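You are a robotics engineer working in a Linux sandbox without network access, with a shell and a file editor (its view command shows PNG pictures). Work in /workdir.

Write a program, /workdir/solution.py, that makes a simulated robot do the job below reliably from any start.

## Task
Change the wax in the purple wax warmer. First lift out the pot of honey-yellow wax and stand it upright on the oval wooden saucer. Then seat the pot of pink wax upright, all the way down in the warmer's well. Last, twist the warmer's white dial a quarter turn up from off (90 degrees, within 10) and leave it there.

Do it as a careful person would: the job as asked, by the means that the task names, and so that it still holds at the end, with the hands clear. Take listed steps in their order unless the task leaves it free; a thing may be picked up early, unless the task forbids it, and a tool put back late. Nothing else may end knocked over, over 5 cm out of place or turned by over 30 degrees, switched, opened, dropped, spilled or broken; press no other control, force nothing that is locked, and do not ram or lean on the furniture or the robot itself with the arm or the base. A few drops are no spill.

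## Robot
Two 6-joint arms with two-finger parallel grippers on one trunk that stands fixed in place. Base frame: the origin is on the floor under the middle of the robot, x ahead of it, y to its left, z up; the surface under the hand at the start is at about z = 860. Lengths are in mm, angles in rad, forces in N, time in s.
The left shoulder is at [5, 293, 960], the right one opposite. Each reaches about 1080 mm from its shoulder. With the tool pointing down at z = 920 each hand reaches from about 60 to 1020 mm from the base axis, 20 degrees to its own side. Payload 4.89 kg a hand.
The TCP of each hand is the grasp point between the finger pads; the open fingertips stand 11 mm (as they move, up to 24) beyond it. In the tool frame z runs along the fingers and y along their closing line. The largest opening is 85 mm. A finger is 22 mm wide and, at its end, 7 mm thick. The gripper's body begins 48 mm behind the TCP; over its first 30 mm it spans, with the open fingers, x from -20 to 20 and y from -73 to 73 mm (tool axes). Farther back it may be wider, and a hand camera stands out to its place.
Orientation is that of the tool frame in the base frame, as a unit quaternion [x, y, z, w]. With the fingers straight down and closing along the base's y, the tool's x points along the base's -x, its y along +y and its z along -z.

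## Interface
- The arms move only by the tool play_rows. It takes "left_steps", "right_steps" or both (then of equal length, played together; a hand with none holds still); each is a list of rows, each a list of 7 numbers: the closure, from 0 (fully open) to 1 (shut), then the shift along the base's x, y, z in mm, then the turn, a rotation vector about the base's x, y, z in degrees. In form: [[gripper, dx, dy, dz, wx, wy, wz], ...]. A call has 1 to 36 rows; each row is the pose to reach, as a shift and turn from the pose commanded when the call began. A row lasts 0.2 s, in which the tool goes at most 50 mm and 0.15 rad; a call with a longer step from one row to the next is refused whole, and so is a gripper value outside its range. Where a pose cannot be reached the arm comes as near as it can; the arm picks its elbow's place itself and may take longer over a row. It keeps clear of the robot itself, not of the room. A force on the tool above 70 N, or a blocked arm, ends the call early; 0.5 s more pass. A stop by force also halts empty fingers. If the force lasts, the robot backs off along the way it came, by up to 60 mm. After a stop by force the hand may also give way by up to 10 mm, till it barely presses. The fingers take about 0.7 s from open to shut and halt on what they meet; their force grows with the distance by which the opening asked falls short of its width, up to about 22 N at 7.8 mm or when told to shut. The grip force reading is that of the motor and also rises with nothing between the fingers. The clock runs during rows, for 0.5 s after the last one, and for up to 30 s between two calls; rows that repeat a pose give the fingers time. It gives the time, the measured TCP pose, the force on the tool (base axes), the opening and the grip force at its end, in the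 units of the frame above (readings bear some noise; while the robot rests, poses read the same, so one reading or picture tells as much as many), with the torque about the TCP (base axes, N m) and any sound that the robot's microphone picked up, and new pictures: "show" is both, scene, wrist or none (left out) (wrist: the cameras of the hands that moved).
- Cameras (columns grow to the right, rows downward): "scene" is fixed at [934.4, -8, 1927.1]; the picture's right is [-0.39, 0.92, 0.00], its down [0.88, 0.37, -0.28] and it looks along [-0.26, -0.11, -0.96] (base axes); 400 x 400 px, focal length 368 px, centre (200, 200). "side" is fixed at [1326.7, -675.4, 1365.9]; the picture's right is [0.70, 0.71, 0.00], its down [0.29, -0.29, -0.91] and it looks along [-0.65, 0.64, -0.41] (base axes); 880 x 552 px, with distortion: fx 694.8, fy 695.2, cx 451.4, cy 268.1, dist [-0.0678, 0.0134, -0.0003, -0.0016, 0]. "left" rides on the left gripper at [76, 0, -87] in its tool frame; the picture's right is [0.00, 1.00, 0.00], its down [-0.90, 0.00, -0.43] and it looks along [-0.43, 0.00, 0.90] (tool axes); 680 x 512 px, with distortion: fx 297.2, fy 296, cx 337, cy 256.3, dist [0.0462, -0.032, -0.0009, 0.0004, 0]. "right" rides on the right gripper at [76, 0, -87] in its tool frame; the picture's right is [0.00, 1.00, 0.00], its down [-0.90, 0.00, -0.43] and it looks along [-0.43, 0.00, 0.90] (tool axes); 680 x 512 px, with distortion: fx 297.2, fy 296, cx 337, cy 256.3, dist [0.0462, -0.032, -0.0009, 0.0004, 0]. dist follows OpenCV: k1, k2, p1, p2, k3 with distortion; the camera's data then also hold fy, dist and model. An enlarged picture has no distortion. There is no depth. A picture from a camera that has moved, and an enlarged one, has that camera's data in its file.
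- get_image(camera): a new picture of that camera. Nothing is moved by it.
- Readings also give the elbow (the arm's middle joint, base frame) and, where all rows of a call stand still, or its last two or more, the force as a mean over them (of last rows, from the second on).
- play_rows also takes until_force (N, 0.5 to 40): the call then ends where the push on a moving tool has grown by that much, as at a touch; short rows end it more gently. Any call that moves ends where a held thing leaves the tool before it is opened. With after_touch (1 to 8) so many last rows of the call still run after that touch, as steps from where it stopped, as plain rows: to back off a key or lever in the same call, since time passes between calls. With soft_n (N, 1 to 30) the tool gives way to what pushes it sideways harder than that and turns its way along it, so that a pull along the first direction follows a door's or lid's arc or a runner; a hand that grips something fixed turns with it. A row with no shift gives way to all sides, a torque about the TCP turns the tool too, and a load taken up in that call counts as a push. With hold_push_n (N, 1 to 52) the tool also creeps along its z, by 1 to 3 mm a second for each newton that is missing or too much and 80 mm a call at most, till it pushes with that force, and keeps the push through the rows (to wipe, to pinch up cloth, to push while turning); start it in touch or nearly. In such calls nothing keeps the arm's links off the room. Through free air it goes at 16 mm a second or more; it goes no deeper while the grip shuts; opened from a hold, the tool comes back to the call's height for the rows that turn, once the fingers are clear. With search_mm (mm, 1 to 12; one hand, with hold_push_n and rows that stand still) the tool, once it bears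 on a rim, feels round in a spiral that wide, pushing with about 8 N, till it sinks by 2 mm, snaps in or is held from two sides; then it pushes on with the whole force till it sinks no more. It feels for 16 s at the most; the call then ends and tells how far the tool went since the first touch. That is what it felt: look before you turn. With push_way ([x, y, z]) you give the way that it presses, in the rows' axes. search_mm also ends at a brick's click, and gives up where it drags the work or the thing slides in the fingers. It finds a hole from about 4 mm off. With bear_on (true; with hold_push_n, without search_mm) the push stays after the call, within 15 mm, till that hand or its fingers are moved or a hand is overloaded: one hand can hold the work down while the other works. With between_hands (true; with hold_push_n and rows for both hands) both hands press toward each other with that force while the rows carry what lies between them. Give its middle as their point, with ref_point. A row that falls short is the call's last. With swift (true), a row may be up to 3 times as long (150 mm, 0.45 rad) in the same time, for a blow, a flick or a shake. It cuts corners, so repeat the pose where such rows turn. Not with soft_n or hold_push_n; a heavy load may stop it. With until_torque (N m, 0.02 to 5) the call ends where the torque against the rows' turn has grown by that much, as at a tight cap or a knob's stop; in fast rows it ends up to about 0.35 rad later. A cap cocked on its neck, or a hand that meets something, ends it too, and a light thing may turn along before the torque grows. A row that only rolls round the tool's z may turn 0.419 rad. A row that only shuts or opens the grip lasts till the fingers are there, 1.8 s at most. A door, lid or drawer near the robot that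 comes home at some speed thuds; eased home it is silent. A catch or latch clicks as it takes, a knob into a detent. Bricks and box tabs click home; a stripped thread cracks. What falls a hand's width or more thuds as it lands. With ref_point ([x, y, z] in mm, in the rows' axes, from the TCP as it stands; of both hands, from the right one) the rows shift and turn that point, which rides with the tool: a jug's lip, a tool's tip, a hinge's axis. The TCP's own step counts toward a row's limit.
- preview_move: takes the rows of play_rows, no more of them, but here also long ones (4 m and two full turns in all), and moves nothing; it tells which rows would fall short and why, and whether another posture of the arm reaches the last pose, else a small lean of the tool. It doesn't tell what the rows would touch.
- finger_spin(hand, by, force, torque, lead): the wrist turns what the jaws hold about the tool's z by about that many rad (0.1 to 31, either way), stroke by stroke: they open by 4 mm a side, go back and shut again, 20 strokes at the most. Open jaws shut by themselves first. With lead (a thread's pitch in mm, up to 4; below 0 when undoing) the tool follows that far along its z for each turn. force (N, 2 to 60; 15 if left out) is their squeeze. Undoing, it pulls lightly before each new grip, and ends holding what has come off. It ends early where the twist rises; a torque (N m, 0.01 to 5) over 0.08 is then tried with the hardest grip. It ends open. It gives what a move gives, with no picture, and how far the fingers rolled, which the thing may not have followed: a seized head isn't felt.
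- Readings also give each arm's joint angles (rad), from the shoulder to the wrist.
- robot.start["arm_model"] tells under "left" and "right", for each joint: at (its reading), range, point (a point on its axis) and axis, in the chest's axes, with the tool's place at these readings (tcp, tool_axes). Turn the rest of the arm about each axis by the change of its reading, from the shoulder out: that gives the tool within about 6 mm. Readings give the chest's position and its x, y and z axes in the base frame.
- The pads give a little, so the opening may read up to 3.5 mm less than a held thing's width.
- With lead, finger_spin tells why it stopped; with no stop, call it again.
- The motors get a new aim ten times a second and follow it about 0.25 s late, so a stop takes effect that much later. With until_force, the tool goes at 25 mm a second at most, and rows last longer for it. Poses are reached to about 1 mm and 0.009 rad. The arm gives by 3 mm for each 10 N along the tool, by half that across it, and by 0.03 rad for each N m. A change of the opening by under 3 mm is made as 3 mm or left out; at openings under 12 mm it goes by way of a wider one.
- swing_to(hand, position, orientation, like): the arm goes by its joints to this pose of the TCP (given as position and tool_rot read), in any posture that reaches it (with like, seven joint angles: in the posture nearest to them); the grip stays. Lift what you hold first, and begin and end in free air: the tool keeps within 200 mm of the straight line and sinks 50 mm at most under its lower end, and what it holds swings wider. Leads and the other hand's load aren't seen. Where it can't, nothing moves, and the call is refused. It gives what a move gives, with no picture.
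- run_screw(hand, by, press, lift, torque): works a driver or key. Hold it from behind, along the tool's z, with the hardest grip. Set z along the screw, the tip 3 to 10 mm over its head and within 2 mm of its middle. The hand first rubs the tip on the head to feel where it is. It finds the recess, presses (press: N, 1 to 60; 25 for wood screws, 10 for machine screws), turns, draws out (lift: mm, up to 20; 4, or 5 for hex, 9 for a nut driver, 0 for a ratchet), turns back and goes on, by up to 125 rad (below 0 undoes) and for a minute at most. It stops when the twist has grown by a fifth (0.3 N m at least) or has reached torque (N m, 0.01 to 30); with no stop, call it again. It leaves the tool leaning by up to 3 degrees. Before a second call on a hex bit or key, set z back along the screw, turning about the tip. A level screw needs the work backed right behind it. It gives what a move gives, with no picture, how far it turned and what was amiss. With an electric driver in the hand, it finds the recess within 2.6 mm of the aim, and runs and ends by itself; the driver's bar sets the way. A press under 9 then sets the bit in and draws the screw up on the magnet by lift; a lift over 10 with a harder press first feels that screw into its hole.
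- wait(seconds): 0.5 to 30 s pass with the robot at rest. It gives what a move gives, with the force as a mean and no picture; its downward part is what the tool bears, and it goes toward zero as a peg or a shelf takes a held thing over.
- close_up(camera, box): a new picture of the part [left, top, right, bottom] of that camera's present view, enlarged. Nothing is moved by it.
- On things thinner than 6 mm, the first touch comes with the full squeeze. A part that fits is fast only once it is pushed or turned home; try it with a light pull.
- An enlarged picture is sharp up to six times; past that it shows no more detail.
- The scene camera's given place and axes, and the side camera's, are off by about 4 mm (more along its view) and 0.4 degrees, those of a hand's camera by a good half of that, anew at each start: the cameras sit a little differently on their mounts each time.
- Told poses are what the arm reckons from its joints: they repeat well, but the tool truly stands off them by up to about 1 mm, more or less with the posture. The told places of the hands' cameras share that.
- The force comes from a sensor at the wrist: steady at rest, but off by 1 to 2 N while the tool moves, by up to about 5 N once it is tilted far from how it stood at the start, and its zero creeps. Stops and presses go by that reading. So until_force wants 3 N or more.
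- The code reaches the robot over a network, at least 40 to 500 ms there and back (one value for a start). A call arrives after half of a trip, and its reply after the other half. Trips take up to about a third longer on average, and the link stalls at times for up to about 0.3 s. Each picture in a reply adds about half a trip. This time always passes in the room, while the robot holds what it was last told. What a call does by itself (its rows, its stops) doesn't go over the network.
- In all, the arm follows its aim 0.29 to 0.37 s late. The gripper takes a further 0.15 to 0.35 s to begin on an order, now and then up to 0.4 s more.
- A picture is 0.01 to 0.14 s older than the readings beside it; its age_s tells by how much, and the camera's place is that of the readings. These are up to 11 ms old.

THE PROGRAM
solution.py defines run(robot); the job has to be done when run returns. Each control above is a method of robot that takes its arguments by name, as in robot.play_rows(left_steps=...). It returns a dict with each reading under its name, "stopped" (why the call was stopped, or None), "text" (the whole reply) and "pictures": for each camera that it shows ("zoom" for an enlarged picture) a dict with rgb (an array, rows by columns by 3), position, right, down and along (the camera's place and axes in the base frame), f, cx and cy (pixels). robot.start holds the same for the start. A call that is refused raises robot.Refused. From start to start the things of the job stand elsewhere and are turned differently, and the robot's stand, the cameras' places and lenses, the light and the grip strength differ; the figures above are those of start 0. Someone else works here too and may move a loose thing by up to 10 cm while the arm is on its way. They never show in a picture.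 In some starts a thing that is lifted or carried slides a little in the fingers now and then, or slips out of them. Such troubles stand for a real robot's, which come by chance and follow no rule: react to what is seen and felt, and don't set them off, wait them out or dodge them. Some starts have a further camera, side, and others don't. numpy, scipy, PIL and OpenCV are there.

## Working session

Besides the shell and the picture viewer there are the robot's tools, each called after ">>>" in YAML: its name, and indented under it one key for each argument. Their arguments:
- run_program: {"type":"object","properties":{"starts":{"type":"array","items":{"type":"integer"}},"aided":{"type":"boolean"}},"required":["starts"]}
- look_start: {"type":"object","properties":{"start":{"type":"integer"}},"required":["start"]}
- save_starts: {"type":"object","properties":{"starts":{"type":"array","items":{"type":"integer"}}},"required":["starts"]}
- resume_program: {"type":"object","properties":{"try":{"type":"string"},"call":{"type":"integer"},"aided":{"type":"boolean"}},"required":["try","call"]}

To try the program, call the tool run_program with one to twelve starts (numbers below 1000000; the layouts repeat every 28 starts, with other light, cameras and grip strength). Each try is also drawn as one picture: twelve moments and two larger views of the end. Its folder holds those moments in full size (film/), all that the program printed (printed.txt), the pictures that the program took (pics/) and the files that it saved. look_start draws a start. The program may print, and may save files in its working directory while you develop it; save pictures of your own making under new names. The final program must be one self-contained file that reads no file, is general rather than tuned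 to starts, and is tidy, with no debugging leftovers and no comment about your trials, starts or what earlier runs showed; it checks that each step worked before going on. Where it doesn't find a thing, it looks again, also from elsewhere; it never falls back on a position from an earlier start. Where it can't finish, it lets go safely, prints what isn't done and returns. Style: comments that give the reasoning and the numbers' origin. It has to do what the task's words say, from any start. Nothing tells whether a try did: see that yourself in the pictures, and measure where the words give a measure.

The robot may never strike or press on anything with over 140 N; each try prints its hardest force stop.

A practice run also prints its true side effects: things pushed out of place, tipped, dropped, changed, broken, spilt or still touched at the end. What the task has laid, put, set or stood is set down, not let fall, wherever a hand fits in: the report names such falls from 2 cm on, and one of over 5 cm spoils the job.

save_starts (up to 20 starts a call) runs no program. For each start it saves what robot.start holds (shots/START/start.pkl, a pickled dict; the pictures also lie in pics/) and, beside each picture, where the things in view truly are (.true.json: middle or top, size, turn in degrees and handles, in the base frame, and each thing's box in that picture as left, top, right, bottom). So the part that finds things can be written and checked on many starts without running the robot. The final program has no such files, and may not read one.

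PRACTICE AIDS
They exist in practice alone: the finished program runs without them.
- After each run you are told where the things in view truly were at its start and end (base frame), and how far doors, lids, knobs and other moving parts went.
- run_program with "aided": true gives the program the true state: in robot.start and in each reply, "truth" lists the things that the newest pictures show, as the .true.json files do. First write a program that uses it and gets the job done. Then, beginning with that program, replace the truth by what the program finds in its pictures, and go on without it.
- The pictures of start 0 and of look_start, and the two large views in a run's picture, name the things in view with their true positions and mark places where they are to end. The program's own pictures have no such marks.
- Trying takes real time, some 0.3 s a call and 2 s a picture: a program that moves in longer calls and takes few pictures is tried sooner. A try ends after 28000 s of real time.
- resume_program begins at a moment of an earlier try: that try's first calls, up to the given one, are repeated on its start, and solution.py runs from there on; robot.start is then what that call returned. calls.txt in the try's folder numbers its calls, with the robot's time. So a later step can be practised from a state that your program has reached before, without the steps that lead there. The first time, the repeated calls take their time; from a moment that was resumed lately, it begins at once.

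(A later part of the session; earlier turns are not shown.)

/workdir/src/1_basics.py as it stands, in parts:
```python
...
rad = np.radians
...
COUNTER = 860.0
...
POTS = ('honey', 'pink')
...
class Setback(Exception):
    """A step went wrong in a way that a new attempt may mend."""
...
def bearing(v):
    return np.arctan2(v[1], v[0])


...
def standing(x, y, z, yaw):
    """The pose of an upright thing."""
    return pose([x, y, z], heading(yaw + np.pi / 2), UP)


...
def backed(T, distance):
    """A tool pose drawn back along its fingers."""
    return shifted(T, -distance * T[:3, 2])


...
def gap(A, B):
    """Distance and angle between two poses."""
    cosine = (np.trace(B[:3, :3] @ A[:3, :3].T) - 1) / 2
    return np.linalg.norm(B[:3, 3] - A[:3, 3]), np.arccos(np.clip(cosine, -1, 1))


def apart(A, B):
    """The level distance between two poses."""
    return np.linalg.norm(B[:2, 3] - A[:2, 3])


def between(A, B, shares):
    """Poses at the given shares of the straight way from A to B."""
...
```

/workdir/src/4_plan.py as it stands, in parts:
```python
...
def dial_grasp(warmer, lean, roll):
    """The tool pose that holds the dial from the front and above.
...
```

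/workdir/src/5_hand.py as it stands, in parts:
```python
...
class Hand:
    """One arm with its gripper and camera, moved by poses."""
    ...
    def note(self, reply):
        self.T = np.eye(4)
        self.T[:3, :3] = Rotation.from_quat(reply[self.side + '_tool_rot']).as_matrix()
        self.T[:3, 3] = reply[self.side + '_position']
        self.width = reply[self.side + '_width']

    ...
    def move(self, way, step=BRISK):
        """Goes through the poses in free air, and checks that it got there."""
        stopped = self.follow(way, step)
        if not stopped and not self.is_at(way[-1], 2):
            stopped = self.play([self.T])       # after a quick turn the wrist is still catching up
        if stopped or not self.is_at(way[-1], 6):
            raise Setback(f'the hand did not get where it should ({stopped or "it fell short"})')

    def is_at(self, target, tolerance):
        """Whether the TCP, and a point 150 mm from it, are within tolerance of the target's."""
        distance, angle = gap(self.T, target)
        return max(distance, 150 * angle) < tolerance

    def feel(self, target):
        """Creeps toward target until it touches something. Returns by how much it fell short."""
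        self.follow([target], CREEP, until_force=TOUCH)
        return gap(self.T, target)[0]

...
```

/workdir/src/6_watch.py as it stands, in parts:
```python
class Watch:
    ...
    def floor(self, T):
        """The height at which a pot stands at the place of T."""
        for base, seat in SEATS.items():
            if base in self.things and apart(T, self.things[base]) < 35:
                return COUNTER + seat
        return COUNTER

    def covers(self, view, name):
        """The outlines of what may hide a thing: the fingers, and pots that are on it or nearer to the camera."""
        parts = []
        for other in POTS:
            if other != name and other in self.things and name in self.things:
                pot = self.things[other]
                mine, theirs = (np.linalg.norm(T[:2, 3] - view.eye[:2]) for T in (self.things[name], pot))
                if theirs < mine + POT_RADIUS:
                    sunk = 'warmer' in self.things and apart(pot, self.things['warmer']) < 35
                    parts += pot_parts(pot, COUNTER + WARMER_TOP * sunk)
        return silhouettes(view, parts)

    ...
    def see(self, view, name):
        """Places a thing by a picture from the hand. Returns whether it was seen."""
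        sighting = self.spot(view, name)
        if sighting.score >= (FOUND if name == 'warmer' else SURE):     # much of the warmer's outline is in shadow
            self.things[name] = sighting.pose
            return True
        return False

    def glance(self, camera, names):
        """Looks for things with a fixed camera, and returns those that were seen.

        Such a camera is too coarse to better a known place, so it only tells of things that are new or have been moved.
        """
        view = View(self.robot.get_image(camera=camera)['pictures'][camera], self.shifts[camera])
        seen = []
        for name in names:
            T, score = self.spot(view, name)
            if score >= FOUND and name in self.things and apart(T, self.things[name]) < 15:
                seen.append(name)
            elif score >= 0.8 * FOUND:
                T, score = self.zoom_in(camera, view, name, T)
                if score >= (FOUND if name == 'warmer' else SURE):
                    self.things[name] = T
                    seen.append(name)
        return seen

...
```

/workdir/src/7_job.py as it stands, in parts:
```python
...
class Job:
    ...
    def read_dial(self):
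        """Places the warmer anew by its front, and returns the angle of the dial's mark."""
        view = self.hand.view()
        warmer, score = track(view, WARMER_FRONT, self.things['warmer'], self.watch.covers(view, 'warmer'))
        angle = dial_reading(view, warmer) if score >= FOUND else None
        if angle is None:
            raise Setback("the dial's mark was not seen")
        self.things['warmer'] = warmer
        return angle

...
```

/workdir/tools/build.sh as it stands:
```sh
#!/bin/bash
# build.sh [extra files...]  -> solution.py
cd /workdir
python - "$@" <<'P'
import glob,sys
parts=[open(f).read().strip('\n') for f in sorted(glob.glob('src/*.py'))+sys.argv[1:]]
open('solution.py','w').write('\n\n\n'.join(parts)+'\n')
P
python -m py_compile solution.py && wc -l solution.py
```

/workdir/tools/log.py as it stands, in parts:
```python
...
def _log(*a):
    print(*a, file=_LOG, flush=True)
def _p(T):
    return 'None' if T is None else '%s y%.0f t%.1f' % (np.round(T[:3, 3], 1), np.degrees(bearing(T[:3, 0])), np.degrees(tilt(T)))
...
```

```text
truly, at the start (base frame, mm): honey wax pot middle [997.0, -148.0, 948.0], turned -45.0 degrees; soap saucer middle [742.0, -489.0, 864.0], turned -70.0 degrees; rose wax pot middle [805.0, -262.0, 915.0], turned -148.0 degrees; wax warmer well top [997.0, -148.0, 894.0], turned -45.0 degrees; wax warmer dial middle [931.0, -215.0, 898.0], turned to 0.0 degrees (shut 0.0, open 180.0); skin care fridge door middle [584.0, 103.0, 991.0], turned to 0.0 degrees (shut 0.0, open 110.0); clay mask jar cap middle [566.0, -42.0, 902.0], turned -45.0 degrees; jade face stone middle [500.0, 26.0, 864.0], turned -30.0 degrees; clay mask jar middle [566.0, -42.0, 882.0], turned -45.0 degrees; skin care fridge middle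 [668.0, 187.0, 995.0], turned -45.0 degrees; jewellery chest bottom drawer middle [743.0, 263.0, 1285.0], slid to 0.0 (shut 0.0, open 90.0); jewellery chest middle drawer middle [743.0, 263.0, 1327.0], slid to 0.0 (shut 0.0, open 90.0); filling cup middle [693.0, -141.0, 903.0], turned -45.0 degrees; jewellery chest top drawer middle [743.0, 263.0, 1369.0], slid to 0.0 (shut 0.0, open 90.0); jewellery chest middle [746.0, 265.0, 1335.0], turned -45.0 degrees
truly, at the end (base frame, mm): honey wax pot middle [743.0, -490.0, 924.0], turned -44.0 degrees; soap saucer middle [742.0, -489.0, 864.0], turned -70.0 degrees; rose wax pot middle [999.0, -149.0, 949.0], turned -156.0 degrees; wax warmer dial middle [933.0, -216.0, 898.0], turned to 90.3 degrees (shut 0.0, open 180.0); skin care fridge door middle [584.0, 103.0, 991.0], turned to 0.0 degrees (shut 0.0, open 110.0); clay mask jar cap middle [566.0, -42.0, 902.0], turned -45.0 degrees; jade face stone middle [500.0, 26.0, 864.0], turned -30.0 degrees; clay mask jar middle [566.0, -42.0, 882.0], turned -45.0 degrees; skin care fridge middle [668.0, 187.0, 995.0], turned -45.0 degrees; jewellery chest bottom drawer middle [743.0, 263.0, 1285.0], slid to 0.0 (shut 0.0, open 90.0); jewellery chest middle drawer middle [743.0, 263.0, 1327.0], slid to 0.0 (shut 0.0, open 90.0); filling cup middle [693.0, -141.0, 903.0], turned -45.0 degrees; jewellery chest top drawer middle [743.0, 263.0, 1369.0], slid to 0.0 (shut 0.0, open 90.0); jewellery chest middle [746.0, 265.0, 1335.0], turned -45.0 degrees
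truly, parts that move: wax warmer dial turns from 0 (shut) to 180 (open) degrees: 0 at the start, 0 to 90.3 on the way, 90.3 at the end; skin care fridge door turns from 0 (shut) to 110 (open) degrees: 0 at the start, 0 to 0 on the way, 0 at the end; jewellery chest bottom drawer slides from 0 (shut) to 90 (open) mm: 0 at the start, 0 to 0 on the way, 0 at the end; jewellery chest middle drawer slides from 0 (shut) to 90 (open) mm: 0 at the start, 0 to 0 on the way, 0 at the end; jewellery chest top drawer slides from 0 (shut) to 90 (open) mm: 0 at the start, 0 to 0 on the way, 0 at the end; facial steamer nozzle turns from -25 (shut) to 20 (open) degrees: 0.2 at the start, 0.2 to 0.2 on the way, 0.2 at the end; facial steamer switch turns from -11 (shut) to 11 (open) degrees: -11 at the start, -11 to -11 on the way, -11 at the end; nail remover flip top turns from 0 (shut) to 150 (open) degrees: -0 at the start, -0 to -0 on the way, -0 at the end
Done: stand the pot of honey wax on the saucer.
Trying again: the pot of pink wax slipped out of the fingers.
Done: seat the pot of pink wax in the warmer.
Done: turn the dial a quarter turn up.

start 50: the program ran to its end; ended at 125 s after 70 calls; force stops 0; side effects: none; picture: runs/008_start50/film.png
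truly, at the start (base frame, mm): honey wax pot middle [1068.0, -148.0, 948.0], turned -45.0 degrees; soap saucer middle [503.0, -274.0, 864.0], turned -49.0 degrees; rose wax pot middle [709.0, -288.0, 915.0], turned -179.0 degrees; wax warmer well top [1068.0, -148.0, 894.0], turned -45.0 degrees; wax warmer dial middle [1001.0, -215.0, 898.0], turned to 0.0 degrees (shut 0.0, open 180.0); skin care fridge door middle [655.0, 103.0, 991.0], turned to 0.0 degrees (shut 0.0, open 110.0); jade face stone middle [570.0, 26.0, 864.0], turned -30.0 degrees; clay mask jar cap middle [636.0, -42.0, 902.0], turned -45.0 degrees; clay mask jar middle [636.0, -42.0, 882.0], turned -45.0 degrees; eye gel jar middle [707.0, 212.0, 1010.0], turned -45.0 degrees; skin care fridge middle [739.0, 187.0, 995.0], turned -45.0 degrees; facial steamer nozzle middle [857.0, -49.0, 1044.0], turned to 0.2 degrees (shut -25.0, open 20.0); filling cup middle [764.0, -141.0, 903.0], turned -45.0 degrees; jewellery chest bottom drawer middle [814.0, 263.0, 1285.0], slid to 0.0 (shut 0.0, open 90.0); facial steamer switch middle [833.0, -26.0, 902.0], turned to -11.0 degrees (shut -11.0, open 11.0); jewellery chest middle drawer middle [814.0, 263.0, 1327.0], slid to 0.0 (shut 0.0, open 90.0)
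truly, at the end (base frame, mm): honey wax pot middle [505.0, -274.0, 924.0], turned -116.0 degrees; soap saucer middle [503.0, -274.0, 864.0], turned -49.0 degrees; rose wax pot middle [1068.0, -148.0, 949.0], turned 106.0 degrees; wax warmer well top [1067.0, -149.0, 894.0], turned -45.0 degrees; wax warmer dial middle [1000.0, -215.0, 898.0], turned to 90.3 degrees (shut 0.0, open 180.0); skin care fridge door middle [655.0, 103.0, 991.0], turned to 0.0 degrees (shut 0.0, open 110.0); jade face stone middle [570.0, 26.0, 864.0], turned -30.0 degrees; clay mask jar cap middle [636.0, -42.0, 902.0], turned -45.0 degrees; clay mask jar middle [636.0, -42.0, 882.0], turned -45.0 degrees; eye gel jar middle [707.0, 212.0, 1010.0], turned -45.0 degrees; skin care fridge middle [739.0, 187.0, 995.0], turned -45.0 degrees; facial steamer nozzle middle [857.0, -49.0, 1044.0], turned to 0.2 degrees (shut -25.0, open 20.0); filling cup middle [764.0, -141.0, 903.0], turned -45.0 degrees; jewellery chest bottom drawer middle [814.0, 263.0, 1285.0], slid to 0.0 (shut 0.0, open 90.0); facial steamer switch middle [833.0, -26.0, 902.0], turned to -11.0 degrees (shut -11.0, open 11.0); jewellery chest middle drawer middle [814.0, 263.0, 1327.0], slid to 0.0 (shut 0.0, open 90.0)
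truly, parts that move: wax warmer dial turns from 0 (shut) to 180 (open) degrees: 0 at the start, 0 to 90.3 on the way, 90.3 at the end; skin care fridge door turns from 0 (shut) to 110 (open) degrees: 0 at the start, 0 to 0 on the way, 0 at the end; facial steamer nozzle turns from -25 (shut) to 20 (open) degrees: 0.2 at the start, 0.2 to 0.2 on the way, 0.2 at the end; jewellery chest bottom drawer slides from 0 (shut) to 90 (open) mm: 0 at the start, 0 to 0 on the way, 0 at the end; facial steamer switch turns from -11 (shut) to 11 (open) degrees: -11 at the start, -11 to -11 on the way, -11 at the end; jewellery chest middle drawer slides from 0 (shut) to 90 (open) mm: 0 at the start, 0 to 0 on the way, 0 at the end; make-up chest top drawer slides from 0 (shut) to 540 (open) mm: 0 at the start, 0 to 0 on the way, 0 at the end
Trying again: the pot of honey wax slipped out of the fingers.
Done: stand the pot of honey wax on the saucer.
Done: seat the pot of pink wax in the warmer.
Done: turn the dial a quarter turn up.

start 51: the program ran to its end; ended at 105 s after 58 calls; force stops 0; side effects: none; picture: runs/008_start51/film.png
truly, at the start (base frame, mm): honey wax pot middle [1032.0, -113.0, 948.0], turned -45.0 degrees; soap saucer middle [557.0, -134.0, 864.0], turned 176.0 degrees; rose wax pot middle [761.0, -424.0, 915.0], turned 113.0 degrees; wax warmer dial middle [966.0, -180.0, 898.0], turned to 0.0 degrees (shut 0.0, open 180.0); skin care fridge door middle [620.0, 138.0, 991.0], turned to 0.0 degrees (shut 0.0, open 110.0); clay mask jar cap middle [601.0, -7.0, 902.0], turned -45.0 degrees; jade face stone middle [535.0, 61.0, 864.0], turned -30.0 degrees; eye gel jar cap middle [672.0, 247.0, 1026.0], turned -45.0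 degrees; eye gel jar middle [672.0, 247.0, 1010.0], turned -45.0 degrees; clay mask jar middle [601.0, -7.0, 882.0], turned -45.0 degrees; serum bottle middle [728.0, 191.0, 1030.0], turned -45.0 degrees; skin care fridge middle [704.0, 223.0, 995.0], turned -45.0 degrees
truly, at the end (base frame, mm): honey wax pot middle [558.0, -133.0, 924.0], turned -44.0 degrees; soap saucer middle [557.0, -134.0, 864.0], turned 176.0 degrees; rose wax pot middle [1032.0, -113.0, 949.0], turned 113.0 degrees; wax warmer well top [1032.0, -113.0, 894.0], turned -45.0 degrees; wax warmer dial middle [966.0, -180.0, 898.0], turned to 90.2 degrees (shut 0.0, open 180.0); skin care fridge door middle [620.0, 138.0, 991.0], turned to 0.0 degrees (shut 0.0, open 110.0); clay mask jar cap middle [601.0, -7.0, 902.0], turned -45.0 degrees; jade face stone middle [535.0, 61.0, 864.0], turned -30.0 degrees; eye gel jar cap middle [672.0, 247.0, 1026.0], turned -45.0 degrees; eye gel jar middle [672.0, 247.0, 1010.0], turned -45.0 degrees; clay mask jar middle [601.0, -7.0, 882.0], turned -45.0 degrees; serum bottle middle [728.0, 191.0, 1030.0], turned -45.0 degrees; skin care fridge middle [704.0, 223.0, 995.0], turned -45.0 degrees
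truly, parts that move: wax warmer dial turns from 0 (shut) to 180 (open) degrees: 0 at the start, 0 to 90.2 on the way, 90.2 at the end; skin care fridge door turns from 0 (shut) to 110 (open) degrees: 0 at the start, 0 to 0 on the way, 0 at the end; facial steamer nozzle turns from -25 (shut) to 20 (open) degrees: 0.2 at the start, 0.2 to 0.2 on the way, 0.2 at the end; nail lamp start button slides from 0 (shut) to 4 (open) mm: -0 at the start, -0 to -0 on the way, -0 at the end; facial steamer switch turns from -11 (shut) to 11 (open) degrees: -11 at the start, -11 to -11 on the way, -11 at the end; make-up chest top drawer slides from 0 (shut) to 540 (open) mm: 0 at the start, 0 to 0 on the way, 0 at the end
Done: stand the pot of honey wax on the saucer.
Done: seat the pot of pink wax in the warmer.
Done: turn the dial a quarter turn up.

start 52: the program ran to its end; ended at 119 s after 54 calls; force stops 0; side effects: none; picture: runs/008_start52/film.png
truly, at the start (base frame, mm): honey wax pot middle [1032.0, -113.0, 948.0], turned -45.0 degrees; soap saucer middle [625.0, -368.0, 864.0], turned -48.0 degrees; rose wax pot middle [876.0, -443.0, 915.0], turned 150.0 degrees; wax warmer well top [1032.0, -113.0, 894.0], turned -45.0 degrees; wax warmer dial middle [966.0, -180.0, 898.0], turned to 0.0 degrees (shut 0.0, open 180.0); skin care fridge door middle [620.0, 138.0, 991.0], turned to 0.0 degrees (shut 0.0, open 110.0); jade face stone middle [535.0, 61.0, 864.0], turned -30.0 degrees; clay mask jar cap middle [601.0, -7.0, 902.0], turned -45.0 degrees; clay mask jar middle [601.0, -7.0, 882.0], turned -45.0 degrees; eye gel jar middle [672.0, 247.0, 1010.0], turned -45.0 degrees; skin care fridge middle [704.0, 223.0, 995.0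], turned -45.0 degrees
truly, at the end (base frame, mm): honey wax pot middle [626.0, -367.0, 924.0], turned -44.0 degrees; soap saucer middle [625.0, -368.0, 864.0], turned -48.0 degrees; rose wax pot middle [1031.0, -114.0, 949.0], turned 134.0 degrees; wax warmer well top [1032.0, -114.0, 894.0], turned -44.0 degrees; wax warmer dial middle [967.0, -181.0, 898.0], turned to 90.7 degrees (shut 0.0, open 180.0); skin care fridge door middle [620.0, 138.0, 991.0], turned to 0.0 degrees (shut 0.0, open 110.0); jade face stone middle [535.0, 61.0, 864.0], turned -30.0 degrees; clay mask jar cap middle [601.0, -7.0, 902.0], turned -45.0 degrees; clay mask jar middle [601.0, -7.0, 882.0], turned -45.0 degrees; eye gel jar middle [672.0, 247.0, 1010.0], turned -45.0 degrees; skin care fridge middle [704.0, 223.0, 995.0], turned -45.0 degrees
truly, parts that move: wax warmer dial turns from 0 (shut) to 180 (open) degrees: 0 at the start, 0 to 90.7 on the way, 90.7 at the end; skin care fridge door turns from 0 (shut) to 110 (open) degrees: 0 at the start, 0 to 0 on the way, 0 at the end; facial steamer nozzle turns from -25 (shut) to 20 (open) degrees: 0.2 at the start, 0.2 to 0.2 on the way, 0.2 at the end; facial steamer switch turns from -11 (shut) to 11 (open) degrees: -11 at the start, -11 to -11 on the way, -11 at the end; make-up chest top drawer slides from 0 (shut) to 540 (open) mm: 0 at the start, 0 to 0 on the way, 0 at the end; night mask tube flip top turns from 0 (shut) to 150 (open) degrees: -0 at the start, -0 to -0 on the way, -0 at the end
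Done: stand the pot of honey wax on the saucer.
Done: seat the pot of pink wax in the warmer.
Done: turn the dial a quarter turn up.

start 66: the program ran to its end; ended at 124 s after 65 calls; force stops 0; side effects: none; picture: runs/008_start66/film.png
truly, at the start (base frame, mm): honey wax pot middle [810.0, 700.0, 948.0], turned 0.0 degrees; soap saucer middle [469.0, 323.0, 864.0], turned 99.0 degrees; rose wax pot middle [811.0, 274.0, 915.0], turned 114.0 degrees; wax warmer well top [810.0, 700.0, 894.0], turned 0.0 degrees; wax warmer dial middle [810.0, 606.0, 898.0], turned to 0.0 degrees (shut 0.0, open 180.0); skin care fridge door middle [341.0, 586.0, 991.0], turned to 0.0 degrees (shut 0.0, open 110.0); clay mask jar cap middle [430.0, 470.0, 902.0], turned 0.0 degrees; eye gel jar middle [300.0, 700.0, 1010.0], turned 0.0 degrees; clay mask jar middle [430.0, 470.0, 882.0], turned 0.0 degrees; skin care fridge middle [340.0, 705.0, 995.0], turned 0.0 degrees; jade face stone middle [335.0, 471.0, 864.0], turned 15.0 degrees; facial steamer nozzle middle [590.0, 621.0, 1044.0], turned to 0.2 degrees (shut -25.0, open 20.0); jewellery chest bottom drawer middle [340.0, 811.0, 1285.0], slid to 0.0 (shut 0.0, open 90.0); jewellery chest middle drawer middle [340.0, 811.0, 1327.0], slid to 0.0 (shut 0.0, open 90.0); jewellery chest middle [340.0, 815.0, 1335.0], turned 0.0 degrees; face wash bottle middle [495.0, 794.0, 1342.0], turned -1.0 degrees
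truly, at the end (base frame, mm): honey wax pot middle [470.0, 323.0, 924.0], turned 15.0 degrees; soap saucer middle [469.0, 323.0, 864.0], turned 99.0 degrees; rose wax pot middle [810.0, 698.0, 949.0], turned -171.0 degrees; wax warmer well top [810.0, 699.0, 894.0], turned 1.0 degrees; wax warmer dial middle [811.0, 605.0, 898.0], turned to 90.1 degrees (shut 0.0, open 180.0); skin care fridge door middle [341.0, 586.0, 991.0], turned to 0.0 degrees (shut 0.0, open 110.0); clay mask jar cap middle [430.0, 470.0, 902.0], turned 0.0 degrees; clay mask jar middle [430.0, 470.0, 882.0], turned 0.0 degrees; skin care fridge middle [340.0, 705.0, 995.0], turned 0.0 degrees; jade face stone middle [335.0, 471.0, 864.0], turned 15.0 degrees; facial steamer nozzle middle [590.0, 621.0, 1044.0], turned to 0.2 degrees (shut -25.0, open 20.0); jewellery chest bottom drawer middle [340.0, 811.0, 1285.0], slid to 0.0 (shut 0.0, open 90.0); jewellery chest middle drawer middle [340.0, 811.0, 1327.0], slid to 0.0 (shut 0.0, open 90.0); jewellery chest middle [340.0, 815.0, 1335.0], turned 0.0 degrees; face wash bottle middle [495.0, 794.0, 1342.0], turned -1.0 degrees; filling cup middle [590.0, 490.0, 903.0], turned 0.0 degrees
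truly, parts that move: wax warmer dial turns from 0 (shut) to 180 (open) degrees: 0 at the start, 0 to 90.1 on the way, 90.1 at the end; skin care fridge door turns from 0 (shut) to 110 (open) degrees: 0 at the start, 0 to 0 on the way, 0 at the end; facial steamer nozzle turns from -25 (shut) to 20 (open) degrees: 0.2 at the start, 0.2 to 0.2 on the way, 0.2 at the end; jewellery chest bottom drawer slides from 0 (shut) to 90 (open) mm: 0 at the start, 0 to 0 on the way, 0 at the end; jewellery chest middle drawer slides from 0 (shut) to 90 (open) mm: 0 at the start, 0 to 0 on the way, 0 at the end; facial steamer switch turns from -11 (shut) to 11 (open) degrees: -11 at the start, -11 to -11 on the way, -11 at the end; make-up chest top drawer slides from 0 (shut) to 540 (open) mm: 0 at the start, 0 to 0 on the way, 0 at the end; make-up chest third drawer slides from 0 (shut) to 540 (open) mm: 0 at the start, 0 to 0 on the way, 0 at the end
Done: stand the pot of honey wax on the saucer.
Done: seat the pot of pink wax in the warmer.
Done: turn the dial a quarter turn up.
```

```bash
cd /workdir; sed -n '/TURN_DIAL/,$p' runs/008_start46/log.txt | cut -c1-200 | head -40; for s in 42 46 49 50; do echo == $s; grep -B3 -A12 '!! \(carry\|seat\)' runs/008_start$s/log.txt | grep -v "^[A-Z_]*$\|view #" | cut -c1-190 | grep -v "plan_"; done
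```

```text
TURN_DIAL
  plan_stroke [ 55. -22.  45.] (0.2s)
  plan_travel n12 m34 (0.0s)
   t129.2 n9 [ 889.1 -231.4  939. ] err 0.5 0.047 w46.1 F[2.1, -1.5, -1.1] 
   t130.2 n1 [ 889.1 -231.3  939.2] err 0.2 0.000 w46.1 F[2.3, -1.8, -1.3] 
 !! turn_dial Setback('the hand did not get where it should (it fell short)')
LET_GO
RELEASE
   t133.5 n13 [ 827.8 -234.2 1064.7] err 0.3 0.000 w46.1 F[1.9, -1.5, -2.3] 
TURN_DIAL
FIND warmer
  view #21
  spot warmer s0.82 [ 997.  -145.6  860. ] y-45 t0.1 (0.2s)
  plan_stroke [ 55. -22.  45.] (0.3s)
  plan_travel n10 m66 (0.0s)
   t136.3 n7 [ 889.3 -229.6  938.9] err 0.7 0.044 w46.1 F[2.1, -1.5, -0.7] 
   t137.3 n1 [ 889.1 -229.6  939.1] err 0.3 0.002 w46.1 F[1.7, -1.5, -1.0] 
 !! turn_dial Setback('the hand did not get where it should (it fell short)')
LET_GO
RELEASE
   t140.6 n13 [ 828.1 -232.8 1064.3] err 0.8 0.000 w46.1 F[1.8, -1.9, -1.9] 
TURN_DIAL
FIND warmer
  view #22
  spot warmer s0.83 [ 996.9 -145.6  859.7] y-45 t0.1 (0.2s)
  plan_stroke [ 55. -22.  45.] (0.3s)
  plan_travel n10 m66 (0.0s)
   t143.4 n7 [ 888.3 -230.3  937.7] err 1.1 0.042 w46.1 F[1.7, -2.1, -1.5] 
   t144.4 n1 [ 888.3 -230.3  938. ] err 0.3 0.000 w46.1 F[1.8, -2.0, -1.2] 
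 !! turn_dial Setback('the hand did not get where it should (it fell short)')
LET_GO
RELEASE
   t147.7 n13 [ 826.5 -234.  1062.9] err 0.3 0.000 w46.1 F[2.0, -2.0, -2.0] 
TURN_DIAL
FIND warmer
  view #23
  spot warmer s0.88 [ 997.1 -145.6  859.6] y-45 t0.1 (0.0s)
  plan_stroke [ 55. -22.  45.] (0.3s)
  plan_travel n10 m66 (0.0s)
   t150.3 n7 [ 889.5 -230.4  938.8] err 0.5 0.039 w46.1 F[2.0, -1.2, -1.4] 
== 42
   t56.2 n2 [ 892.  -234.2  964.6] err 0.3 0.003 w5.6 F[-0.5, 1.3, 1.3] 
CARRY warmer
   t58.2 n13 [ 908.7 -221.2 1079.5] err 166.1 0.250 w0.0 F[0.7, 0.8, 0.9] stopped in row 6 (right hand): the held thing left the tool; the commanded pose is now the measured one
 !! carry Setback('the pot of pink wax slipped out of the fingers')
   t60.0 n2 [ 909.2 -221.  1079.4] err 0.5 0.003 w16.8 F[0.4, 0.5, 0.7] 
   t63.4 n12 [ 824.8 -248.8 1182. ] err 0.4 0.000 w16.8 F[0.9, 0.8, 0.3] 
FIND pink
  spot pink s0.89 [ 884.7 -237.7  859.7] y-57 t0.0 (0.2s)
FIND warmer
  spot warmer s0.85 [1033.3 -112.4  858.9] y-45 t0.1 (0.3s)
REACH_FOR pink warmer
== 46
   t16.8 n2 [ 999.1 -145.5  997.8] err 0.8 0.000 w5.2 F[2.0, -0.5, -2.1] 
CARRY saucer
   t21.2 n31 [ 721.6 -270.8  997.4] err 322.9 0.414 w0.0 F[2.0, 0.6, -1.9] stopped in row 18 (right hand): the held thing left the tool; the commanded pose is now the measured one
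 !! carry Setback('the pot of honey wax slipped out of the fingers')
   t23.8 n2 [ 721.6 -270.8  996.4] err 1.0 0.000 w16.8 F[2.0, 0.6, -2.1] 
   t26.9 n12 [ 708.5 -367.7 1086.7] err 0.5 0.002 w16.8 F[1.4, 0.3, -2.2] 
FIND honey
  spot honey s0.92 [ 791.  -271.5  860.2] y157 t0.0 (0.4s)
FIND saucer
  spot saucer s0.00 [ 411.8 -182.6  860.1] y63 t0.0 (0.0s)
  spot saucer s0.97 [ 412.9 -181.9  860.1] y61 t0.0 (0.0s)
REACH_FOR honey saucer
--
   t67.1 n2 [ 757.2 -485.2  964.3] err 0.1 0.000 w5.6 F[1.3, -1.5, -1.3] 
CARRY warmer
   t69.4 n12 [ 812.3 -337.7  995.6] err 69.3 0.002 w0.0 F[2.0, -2.2, -2.0] stopped in row 9 (right hand): the held thing left the tool; the commanded pose is now the measured one
 !! carry Setback('the pot of pink wax slipped out of the fingers')
   t71.0 n2 [ 812.4 -337.3  995.5] err 0.4 0.000 w16.8 F[2.2, -2.8, -1.9] 
   t74.3 n13 [ 757.2 -354.1 1123. ] err 0.4 0.000 w16.8 F[2.2, -1.6, -1.7] 
FIND pink
  spot pink s0.85 [ 783.8 -414.8  860.1] y-161 t0.0 (0.3s)
FIND warmer
  spot warmer s0.81 [ 999.  -143.1  859.9] y-45 t0.1 (0.2s)
REACH_FOR pink warmer
--
   t86.7 n2 [ 785.3 -415.1  964.4] err 0.1 0.000 w5.6 F[2.0, -1.7, -0.7] 
CARRY warmer
   t88.4 n10 [ 792.  -343.3  996.4] err 99.3 0.002 w0.0 F[1.2, -2.1, -1.8] stopped in row 6 (right hand): the held thing left the tool; the commanded pose is now the measured one
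 !! carry Setback('the pot of pink wax slipped out of the fingers')
   t90.0 n2 [ 792.  -343.   996.2] err 0.4 0.000 w16.8 F[1.5, -2.2, -1.9] 
   t93.3 n13 [ 736.1 -356.7 1123.7] err 0.3 0.002 w16.8 F[2.0, -2.0, -1.8] 
FIND pink
  spot pink s0.82 [ 785.8 -411.4  860.1] y20 t0.0 (0.3s)
FIND warmer
  spot warmer s0.80 [ 999.7 -142.8  859.4] y-45 t0.1 (0.2s)
REACH_FOR pink warmer
== 49
  see_held True [ 835.1 -246.9  891.6] y27 t0.0 depth 26.6 (0.1s)
   t54.0 n12 [ 916.1 -198.3 1092.3] err 95.3 0.067 w0.0 F[1.0, 1.2, 1.2] stopped in row 8 (right hand): the held thing left the tool; the commanded pose is now the measured one
 !! carry Setback('the pot of pink wax slipped out of the fingers')
   t55.7 n2 [ 916.1 -198.  1092.1] err 0.4 0.003 w16.6 F[1.4, 0.8, 1.1] 
   t59.2 n13 [ 876.5 -217.2 1226.6] err 0.3 0.002 w16.6 F[1.3, 0.5, 0.8] 
FIND pink
  spot pink s0.45 [ 889.3 -219.2  860. ] y25 t0.0 (0.3s)
  spot pink s0.61 [ 866.5 -229.3  860. ] y25 t0.0 (0.3s)
  zoom_in pink s0.61 [ 869.6 -227.2  860. ] y24 t0.0 (0.1s)
  spot pink s0.85 [ 872.1 -235.2  859.9] y25 t0.0 (0.3s)
  zoom_in pink s0.90 [ 871.9 -234.6  859.7] y25 t0.1 (0.1s)
FIND warmer
== 50
   t16.4 n2 [1069.7 -148.8  998.6] err 0.5 0.003 w5.6 F[-0.3, 1.0, 0.3] 
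CARRY saucer
   t21.9 n35 [ 737.  -432.6  998. ] err 285.1 0.328 w0.0 F[-0.1, 1.4, 0.0] stopped in row 24 (right hand): the held thing left the tool; the commanded pose is now the measured one
 !! carry Setback('the pot of honey wax slipped out of the fingers')
   t23.4 n2 [ 737.1 -432.6  997.9] err 0.1 0.000 w16.8 F[-0.1, 1.4, 0.0] 
   t26.6 n12 [ 641.3 -402.  1084.2] err 0.5 0.000 w16.8 F[0.0, 1.4, 0.2] 
FIND honey
  spot honey s0.87 [ 820.6 -416.5  859.7] y109 t0.0 (0.3s)
FIND saucer
  spot saucer s0.30 [1354.  -392.7  859.9] y-17 t0.0 (0.1s)
  spot saucer s0.95 [ 502.6 -273.   860.1] y-50 t0.0 (0.0s)
REACH_FOR honey saucer
```

```bash
cd /workdir; grep -n "" runs/008_start46/calls.txt | sed -n '68,80p' | cut -c1-150; cat > /tmp/exp.py <<'E'
def run(robot):
    h=Hand.__new__(Hand); h.robot=robot; h.side='right'; h.opening=46; h.note(robot.start)
    print(robot.start['right_joint angles'], h.T[:3,3])
    W=standing(997,-148,860,rad(-45))
    for lean,roll,b in((55,-22,45),(55,-22,20),(55,-22,0),(50,-22,45),(55,-10,45),(60,-22,45),(55,22,45),(55,22,0)):
        T=backed(dial_grasp(W,rad(lean),rad(roll)),b)
        row=[0.46,*(T[:3,3]-h.T[:3,3]),*Rotation.from_matrix(T[:3,:3]@h.T[:3,:3].T).as_rotvec(degrees=True)]
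        print(lean,roll,b,np.round(row,1),robot.preview_move(right_steps=[[float(x) for x in row]])['text'][:400])
E
tools/build.sh /tmp/exp.py
```

```text
68:68 104.1 s play_rows
69:69 106.1 s play_rows
70:70 108.6 s play_rows
71:71 108.7 s get_image
72:72 112.9 s play_rows
73:73 113.0 s get_image
74:74 114.5 s play_rows
75:75 120.4 s play_rows
76:76 122.9 s play_rows
77:77 126.2 s play_rows
78:78 126.3 s get_image
79:79 129.2 s play_rows
80:80 130.2 s play_rows
1237 solution.py
```

>>> resume_program:
  try: "008_start46"
  call: 80
  aided: true

```text
start 46: the program ran to its end; ended at 131 s after 8 calls; force stops 0; side effects: none; picture: runs/009_start46/film.png
truly, at the start (base frame, mm): honey wax pot middle [997.0, -148.0, 948.0], turned -45.0 degrees; soap saucer middle [405.0, -185.0, 864.0], turned 63.0 degrees; rose wax pot middle [756.0, -487.0, 915.0], turned 17.0 degrees; wax warmer well top [997.0, -148.0, 894.0], turned -45.0 degrees; wax warmer dial middle [931.0, -215.0, 898.0], turned to 0.0 degrees (shut 0.0, open 180.0); skin care fridge door middle [584.0, 103.0, 991.0], turned to 0.0 degrees (shut 0.0, open 110.0); clay mask jar cap middle [566.0, -42.0, 902.0], turned -45.0 degrees; jade face stone middle [500.0, 26.0, 864.0], turned -30.0 degrees; clay mask jar middle [566.0, -42.0, 882.0], turned -45.0 degrees; eye gel jar middle [636.0, 212.0, 1010.0], turned -45.0 degrees; skin care fridge middle [668.0, 187.0, 995.0], turned -45.0 degrees; facial steamer nozzle middle [786.0, -49.0, 1044.0], turned to 0.2 degrees (shut -25.0, open 20.0); jewellery chest bottom drawer middle [743.0, 263.0, 1285.0], slid to 0.0 (shut 0.0, open 90.0)
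truly, at the end (base frame, mm): honey wax pot middle [406.0, -184.0, 924.0], turned 8.0 degrees; soap saucer middle [405.0, -185.0, 864.0], turned 63.0 degrees; rose wax pot middle [999.0, -146.0, 949.0], turned 20.0 degrees; wax warmer well top [997.0, -148.0, 894.0], turned -45.0 degrees; wax warmer dial middle [931.0, -215.0, 898.0], turned to 0.0 degrees (shut 0.0, open 180.0); wax warmer middle [993.0, -152.0, 909.0], turned -45.0 degrees; press-on nail middle [929.0, -373.0, 875.0], turned -51.0 degrees; press-on nail middle [938.0, -384.0, 875.0], turned -51.0 degrees; press-on nail middle [948.0, -396.0, 875.0], turned -51.0 degrees; press-on nail set middle [948.0, -396.0, 867.0], turned -51.0 degrees; press-on nail middle [957.0, -408.0, 875.0], turned -51.0 degrees; press-on nail middle [966.0, -419.0, 875.0], turned -51.0 degrees; filling cup middle [693.0, -141.0, 903.0], turned -45.0 degrees; facial steamer nozzle middle [786.0, -49.0, 1044.0], turned to 0.2 degrees (shut -25.0, open 20.0); facial steamer switch middle [763.0, -26.0, 902.0], turned to -11.0 degrees (shut -11.0, open 11.0); facial steamer middle [841.0, 7.0, 935.0], turned -45.0 degrees
truly, parts that move: wax warmer dial turns from 0 (shut) to 180 (open) degrees: 0 at the start, 0 to 0 on the way, 0 at the end; skin care fridge door turns from 0 (shut) to 110 (open) degrees: 0 at the start, 0 to 0 on the way, 0 at the end; facial steamer nozzle turns from -25 (shut) to 20 (open) degrees: 0.2 at the start, 0.2 to 0.2 on the way, 0.2 at the end; jewellery chest bottom drawer slides from 0 (shut) to 90 (open) mm: 0 at the start, 0 to 0 on the way, 0 at the end; facial steamer switch turns from -11 (shut) to 11 (open) degrees: -11 at the start, -11 to -11 on the way, -11 at the end; make-up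 chest top drawer slides from 0 (shut) to 540 (open) mm: 0 at the start, 0 to 0 on the way, 0 at the end; night mask tube flip top turns from 0 (shut) to 150 (open) degrees: -0 at the start, -0 to -0 on the way, -0 at the end
[0.014, 0.717, 0.0, 1.454, 2.862, 1.389, -0.843] [ 889.1 -231.3  939.1]
55 -22 45 [ 0.5 -0.  -1.1  0.1  0.5  0.3 -0.6] every row is in reach
55 -22 20 [  0.5  15.5   3.6 -18.9   0.5   0.3  -0.6] every row is in reach
55 -22 0 [  0.5  28.    7.4 -34.1   0.5   0.3  -0.6] every row is in reach
50 -22 45 [ 0.5 -1.8 -5.2 -4.   3.8 -3.   1.3] every row is in reach
55 -10 45 [ 0.5  6.3 -7.4  2.6  8.9  8.8 -0.6] every row is in reach
60 -22 45 [ 0.5  2.1  3.1  3.8 -2.8  3.5 -2.5] every row is in reach
55 22 45 [  0.5  23.5 -24.6   0.1  31.4  31.6  -0.6] every row is in reach
55 22 0 [  0.5  32.    3.4 -34.1  31.4  31.6  -0.6] every row is in reach
```

```bash
cd /workdir; python - <<'E'
p='src/5_hand.py'; s=open(p).read()
a=s.index("        if not stopped and not self.is_at(way[-1], 2):"); b=s.index("    def feel(")
s=s[:a]+'''        distance, angle = gap(self.T, way[-1])
        if stopped or distance > 6 or angle > 0.04:
            raise Setback(f'the hand did not get where it should ({stopped or "it fell short"})')

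'''+s[b:]
open(p,'w').write(s)
p='src/6_watch.py'; s=open(p).read()
s=s.replace('''    def covers(self, view, name):''','''    def note(self, name, T):
        """Notes the pose of a thing that stands upright."""
        self.things[name] = standing(*T[:2, 3], self.floor(T) if name in POTS else COUNTER, bearing(T[:3, 0]))

    def covers(self, view, name):''')
s=s.replace("            self.things[name] = sighting.pose\n","            self.note(name, sighting.pose)\n")
s=s.replace("                    self.things[name] = T\n                    seen","                    self.note(name, T)\n                    seen")
open(p,'w').write(s)
p='src/7_job.py'; s=open(p).read()
s=s.replace("        self.things['warmer'] = warmer\n","        self.watch.note('warmer', warmer)\n")
open(p,'w').write(s)
E
cat > tools/drop.py <<'E'
# ===== dev only: drops at given distances from the warmer's axis =====
_DROPS = []
_play3 = Hand.play
_JOB = []
_init = Job.__init__
def _init2(self, robot):
    _init(self, robot); _JOB.append(self)
    key = int(abs(robot.start['right_position'][0]) * 10) + int(abs(robot.start['left_position'][1]) * 10)
    rng = np.random.default_rng(key)
    _DROPS.extend(PLAN(rng))
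Job.__init__ = _init2
def _truth(robot, tag):
    for cam in ('scene',):
        r = robot.get_image(camera=cam)
        for t in r.get('truth', []):
            if 'wax pot' in t['name']:
                _log('   TRUTH', tag, t['name'], t['centre'], 'yaw', t['yaw'], 'tilt', t['tilt'], t['foot_top_z'])
                if t['tilt'] > 3: print('  truth', t['name'], t['centre'], 'tilt', t['tilt'])
def _play4(self, poses, **o):
    job = _JOB[0]
    if job.held and _DROPS and _DROPS[0][0] == job.held and len(poses) > 2 and not o:
        rs = np.array([apart(T @ job.load, job.things['warmer']) for T in poses])
        hs = np.array([(T @ job.load)[2, 3] for T in poses]) - COUNTER
        want = _DROPS[0][1]
        cross = [k for k in range(len(rs) - 1) if (rs[k] - want) * (rs[k + 1] - want) <= 0 and hs[k] > 100]
        if cross:
            k = cross[0]; _DROPS.pop(0)
            at = between(poses[k], poses[k + 1], [(want - rs[k]) / (rs[k + 1] - rs[k])])[0]
            _play3(self, [*poses[:k + 1], at])
            self.opening = 20
            _play3(self, [self.T] * 3)
            self.opening = 0
            _play3(self, [backed(self.T, 20), backed(self.T, 35)]); self.width = 0
            print('  DROP', job.held, round(want)); _log('   DROP', job.held, want, _p(at @ job.load))
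            _truth(job.watch.robot, 'drop')
            return 'the held thing left the tool'
    return _play3(self, poses, **o)
Hand.play = _play4
E
python - <<'E'
p='/workdir/tools/drop.py'; s=open(p).read()
s=s.replace('''            self.opening = 0
            _play3(self, [backed(self.T, 20), backed(self.T, 35)]); self.width = 0
''','''            _play3(self, [backed(self.T, 20), backed(self.T, 35)]); self.width = 0; self.opening = 0
''')
open(p,'w').write(s)
E
cat > /tmp/plan.py <<'E'
def PLAN(rng):
    name = POTS[rng.integers(2)]
    return [(name, rng.uniform(12, 120)) for _ in range(5)]
E
tools/build.sh tools/log.py tools/drop.py /tmp/plan.py
```

```text
1327 solution.py
```

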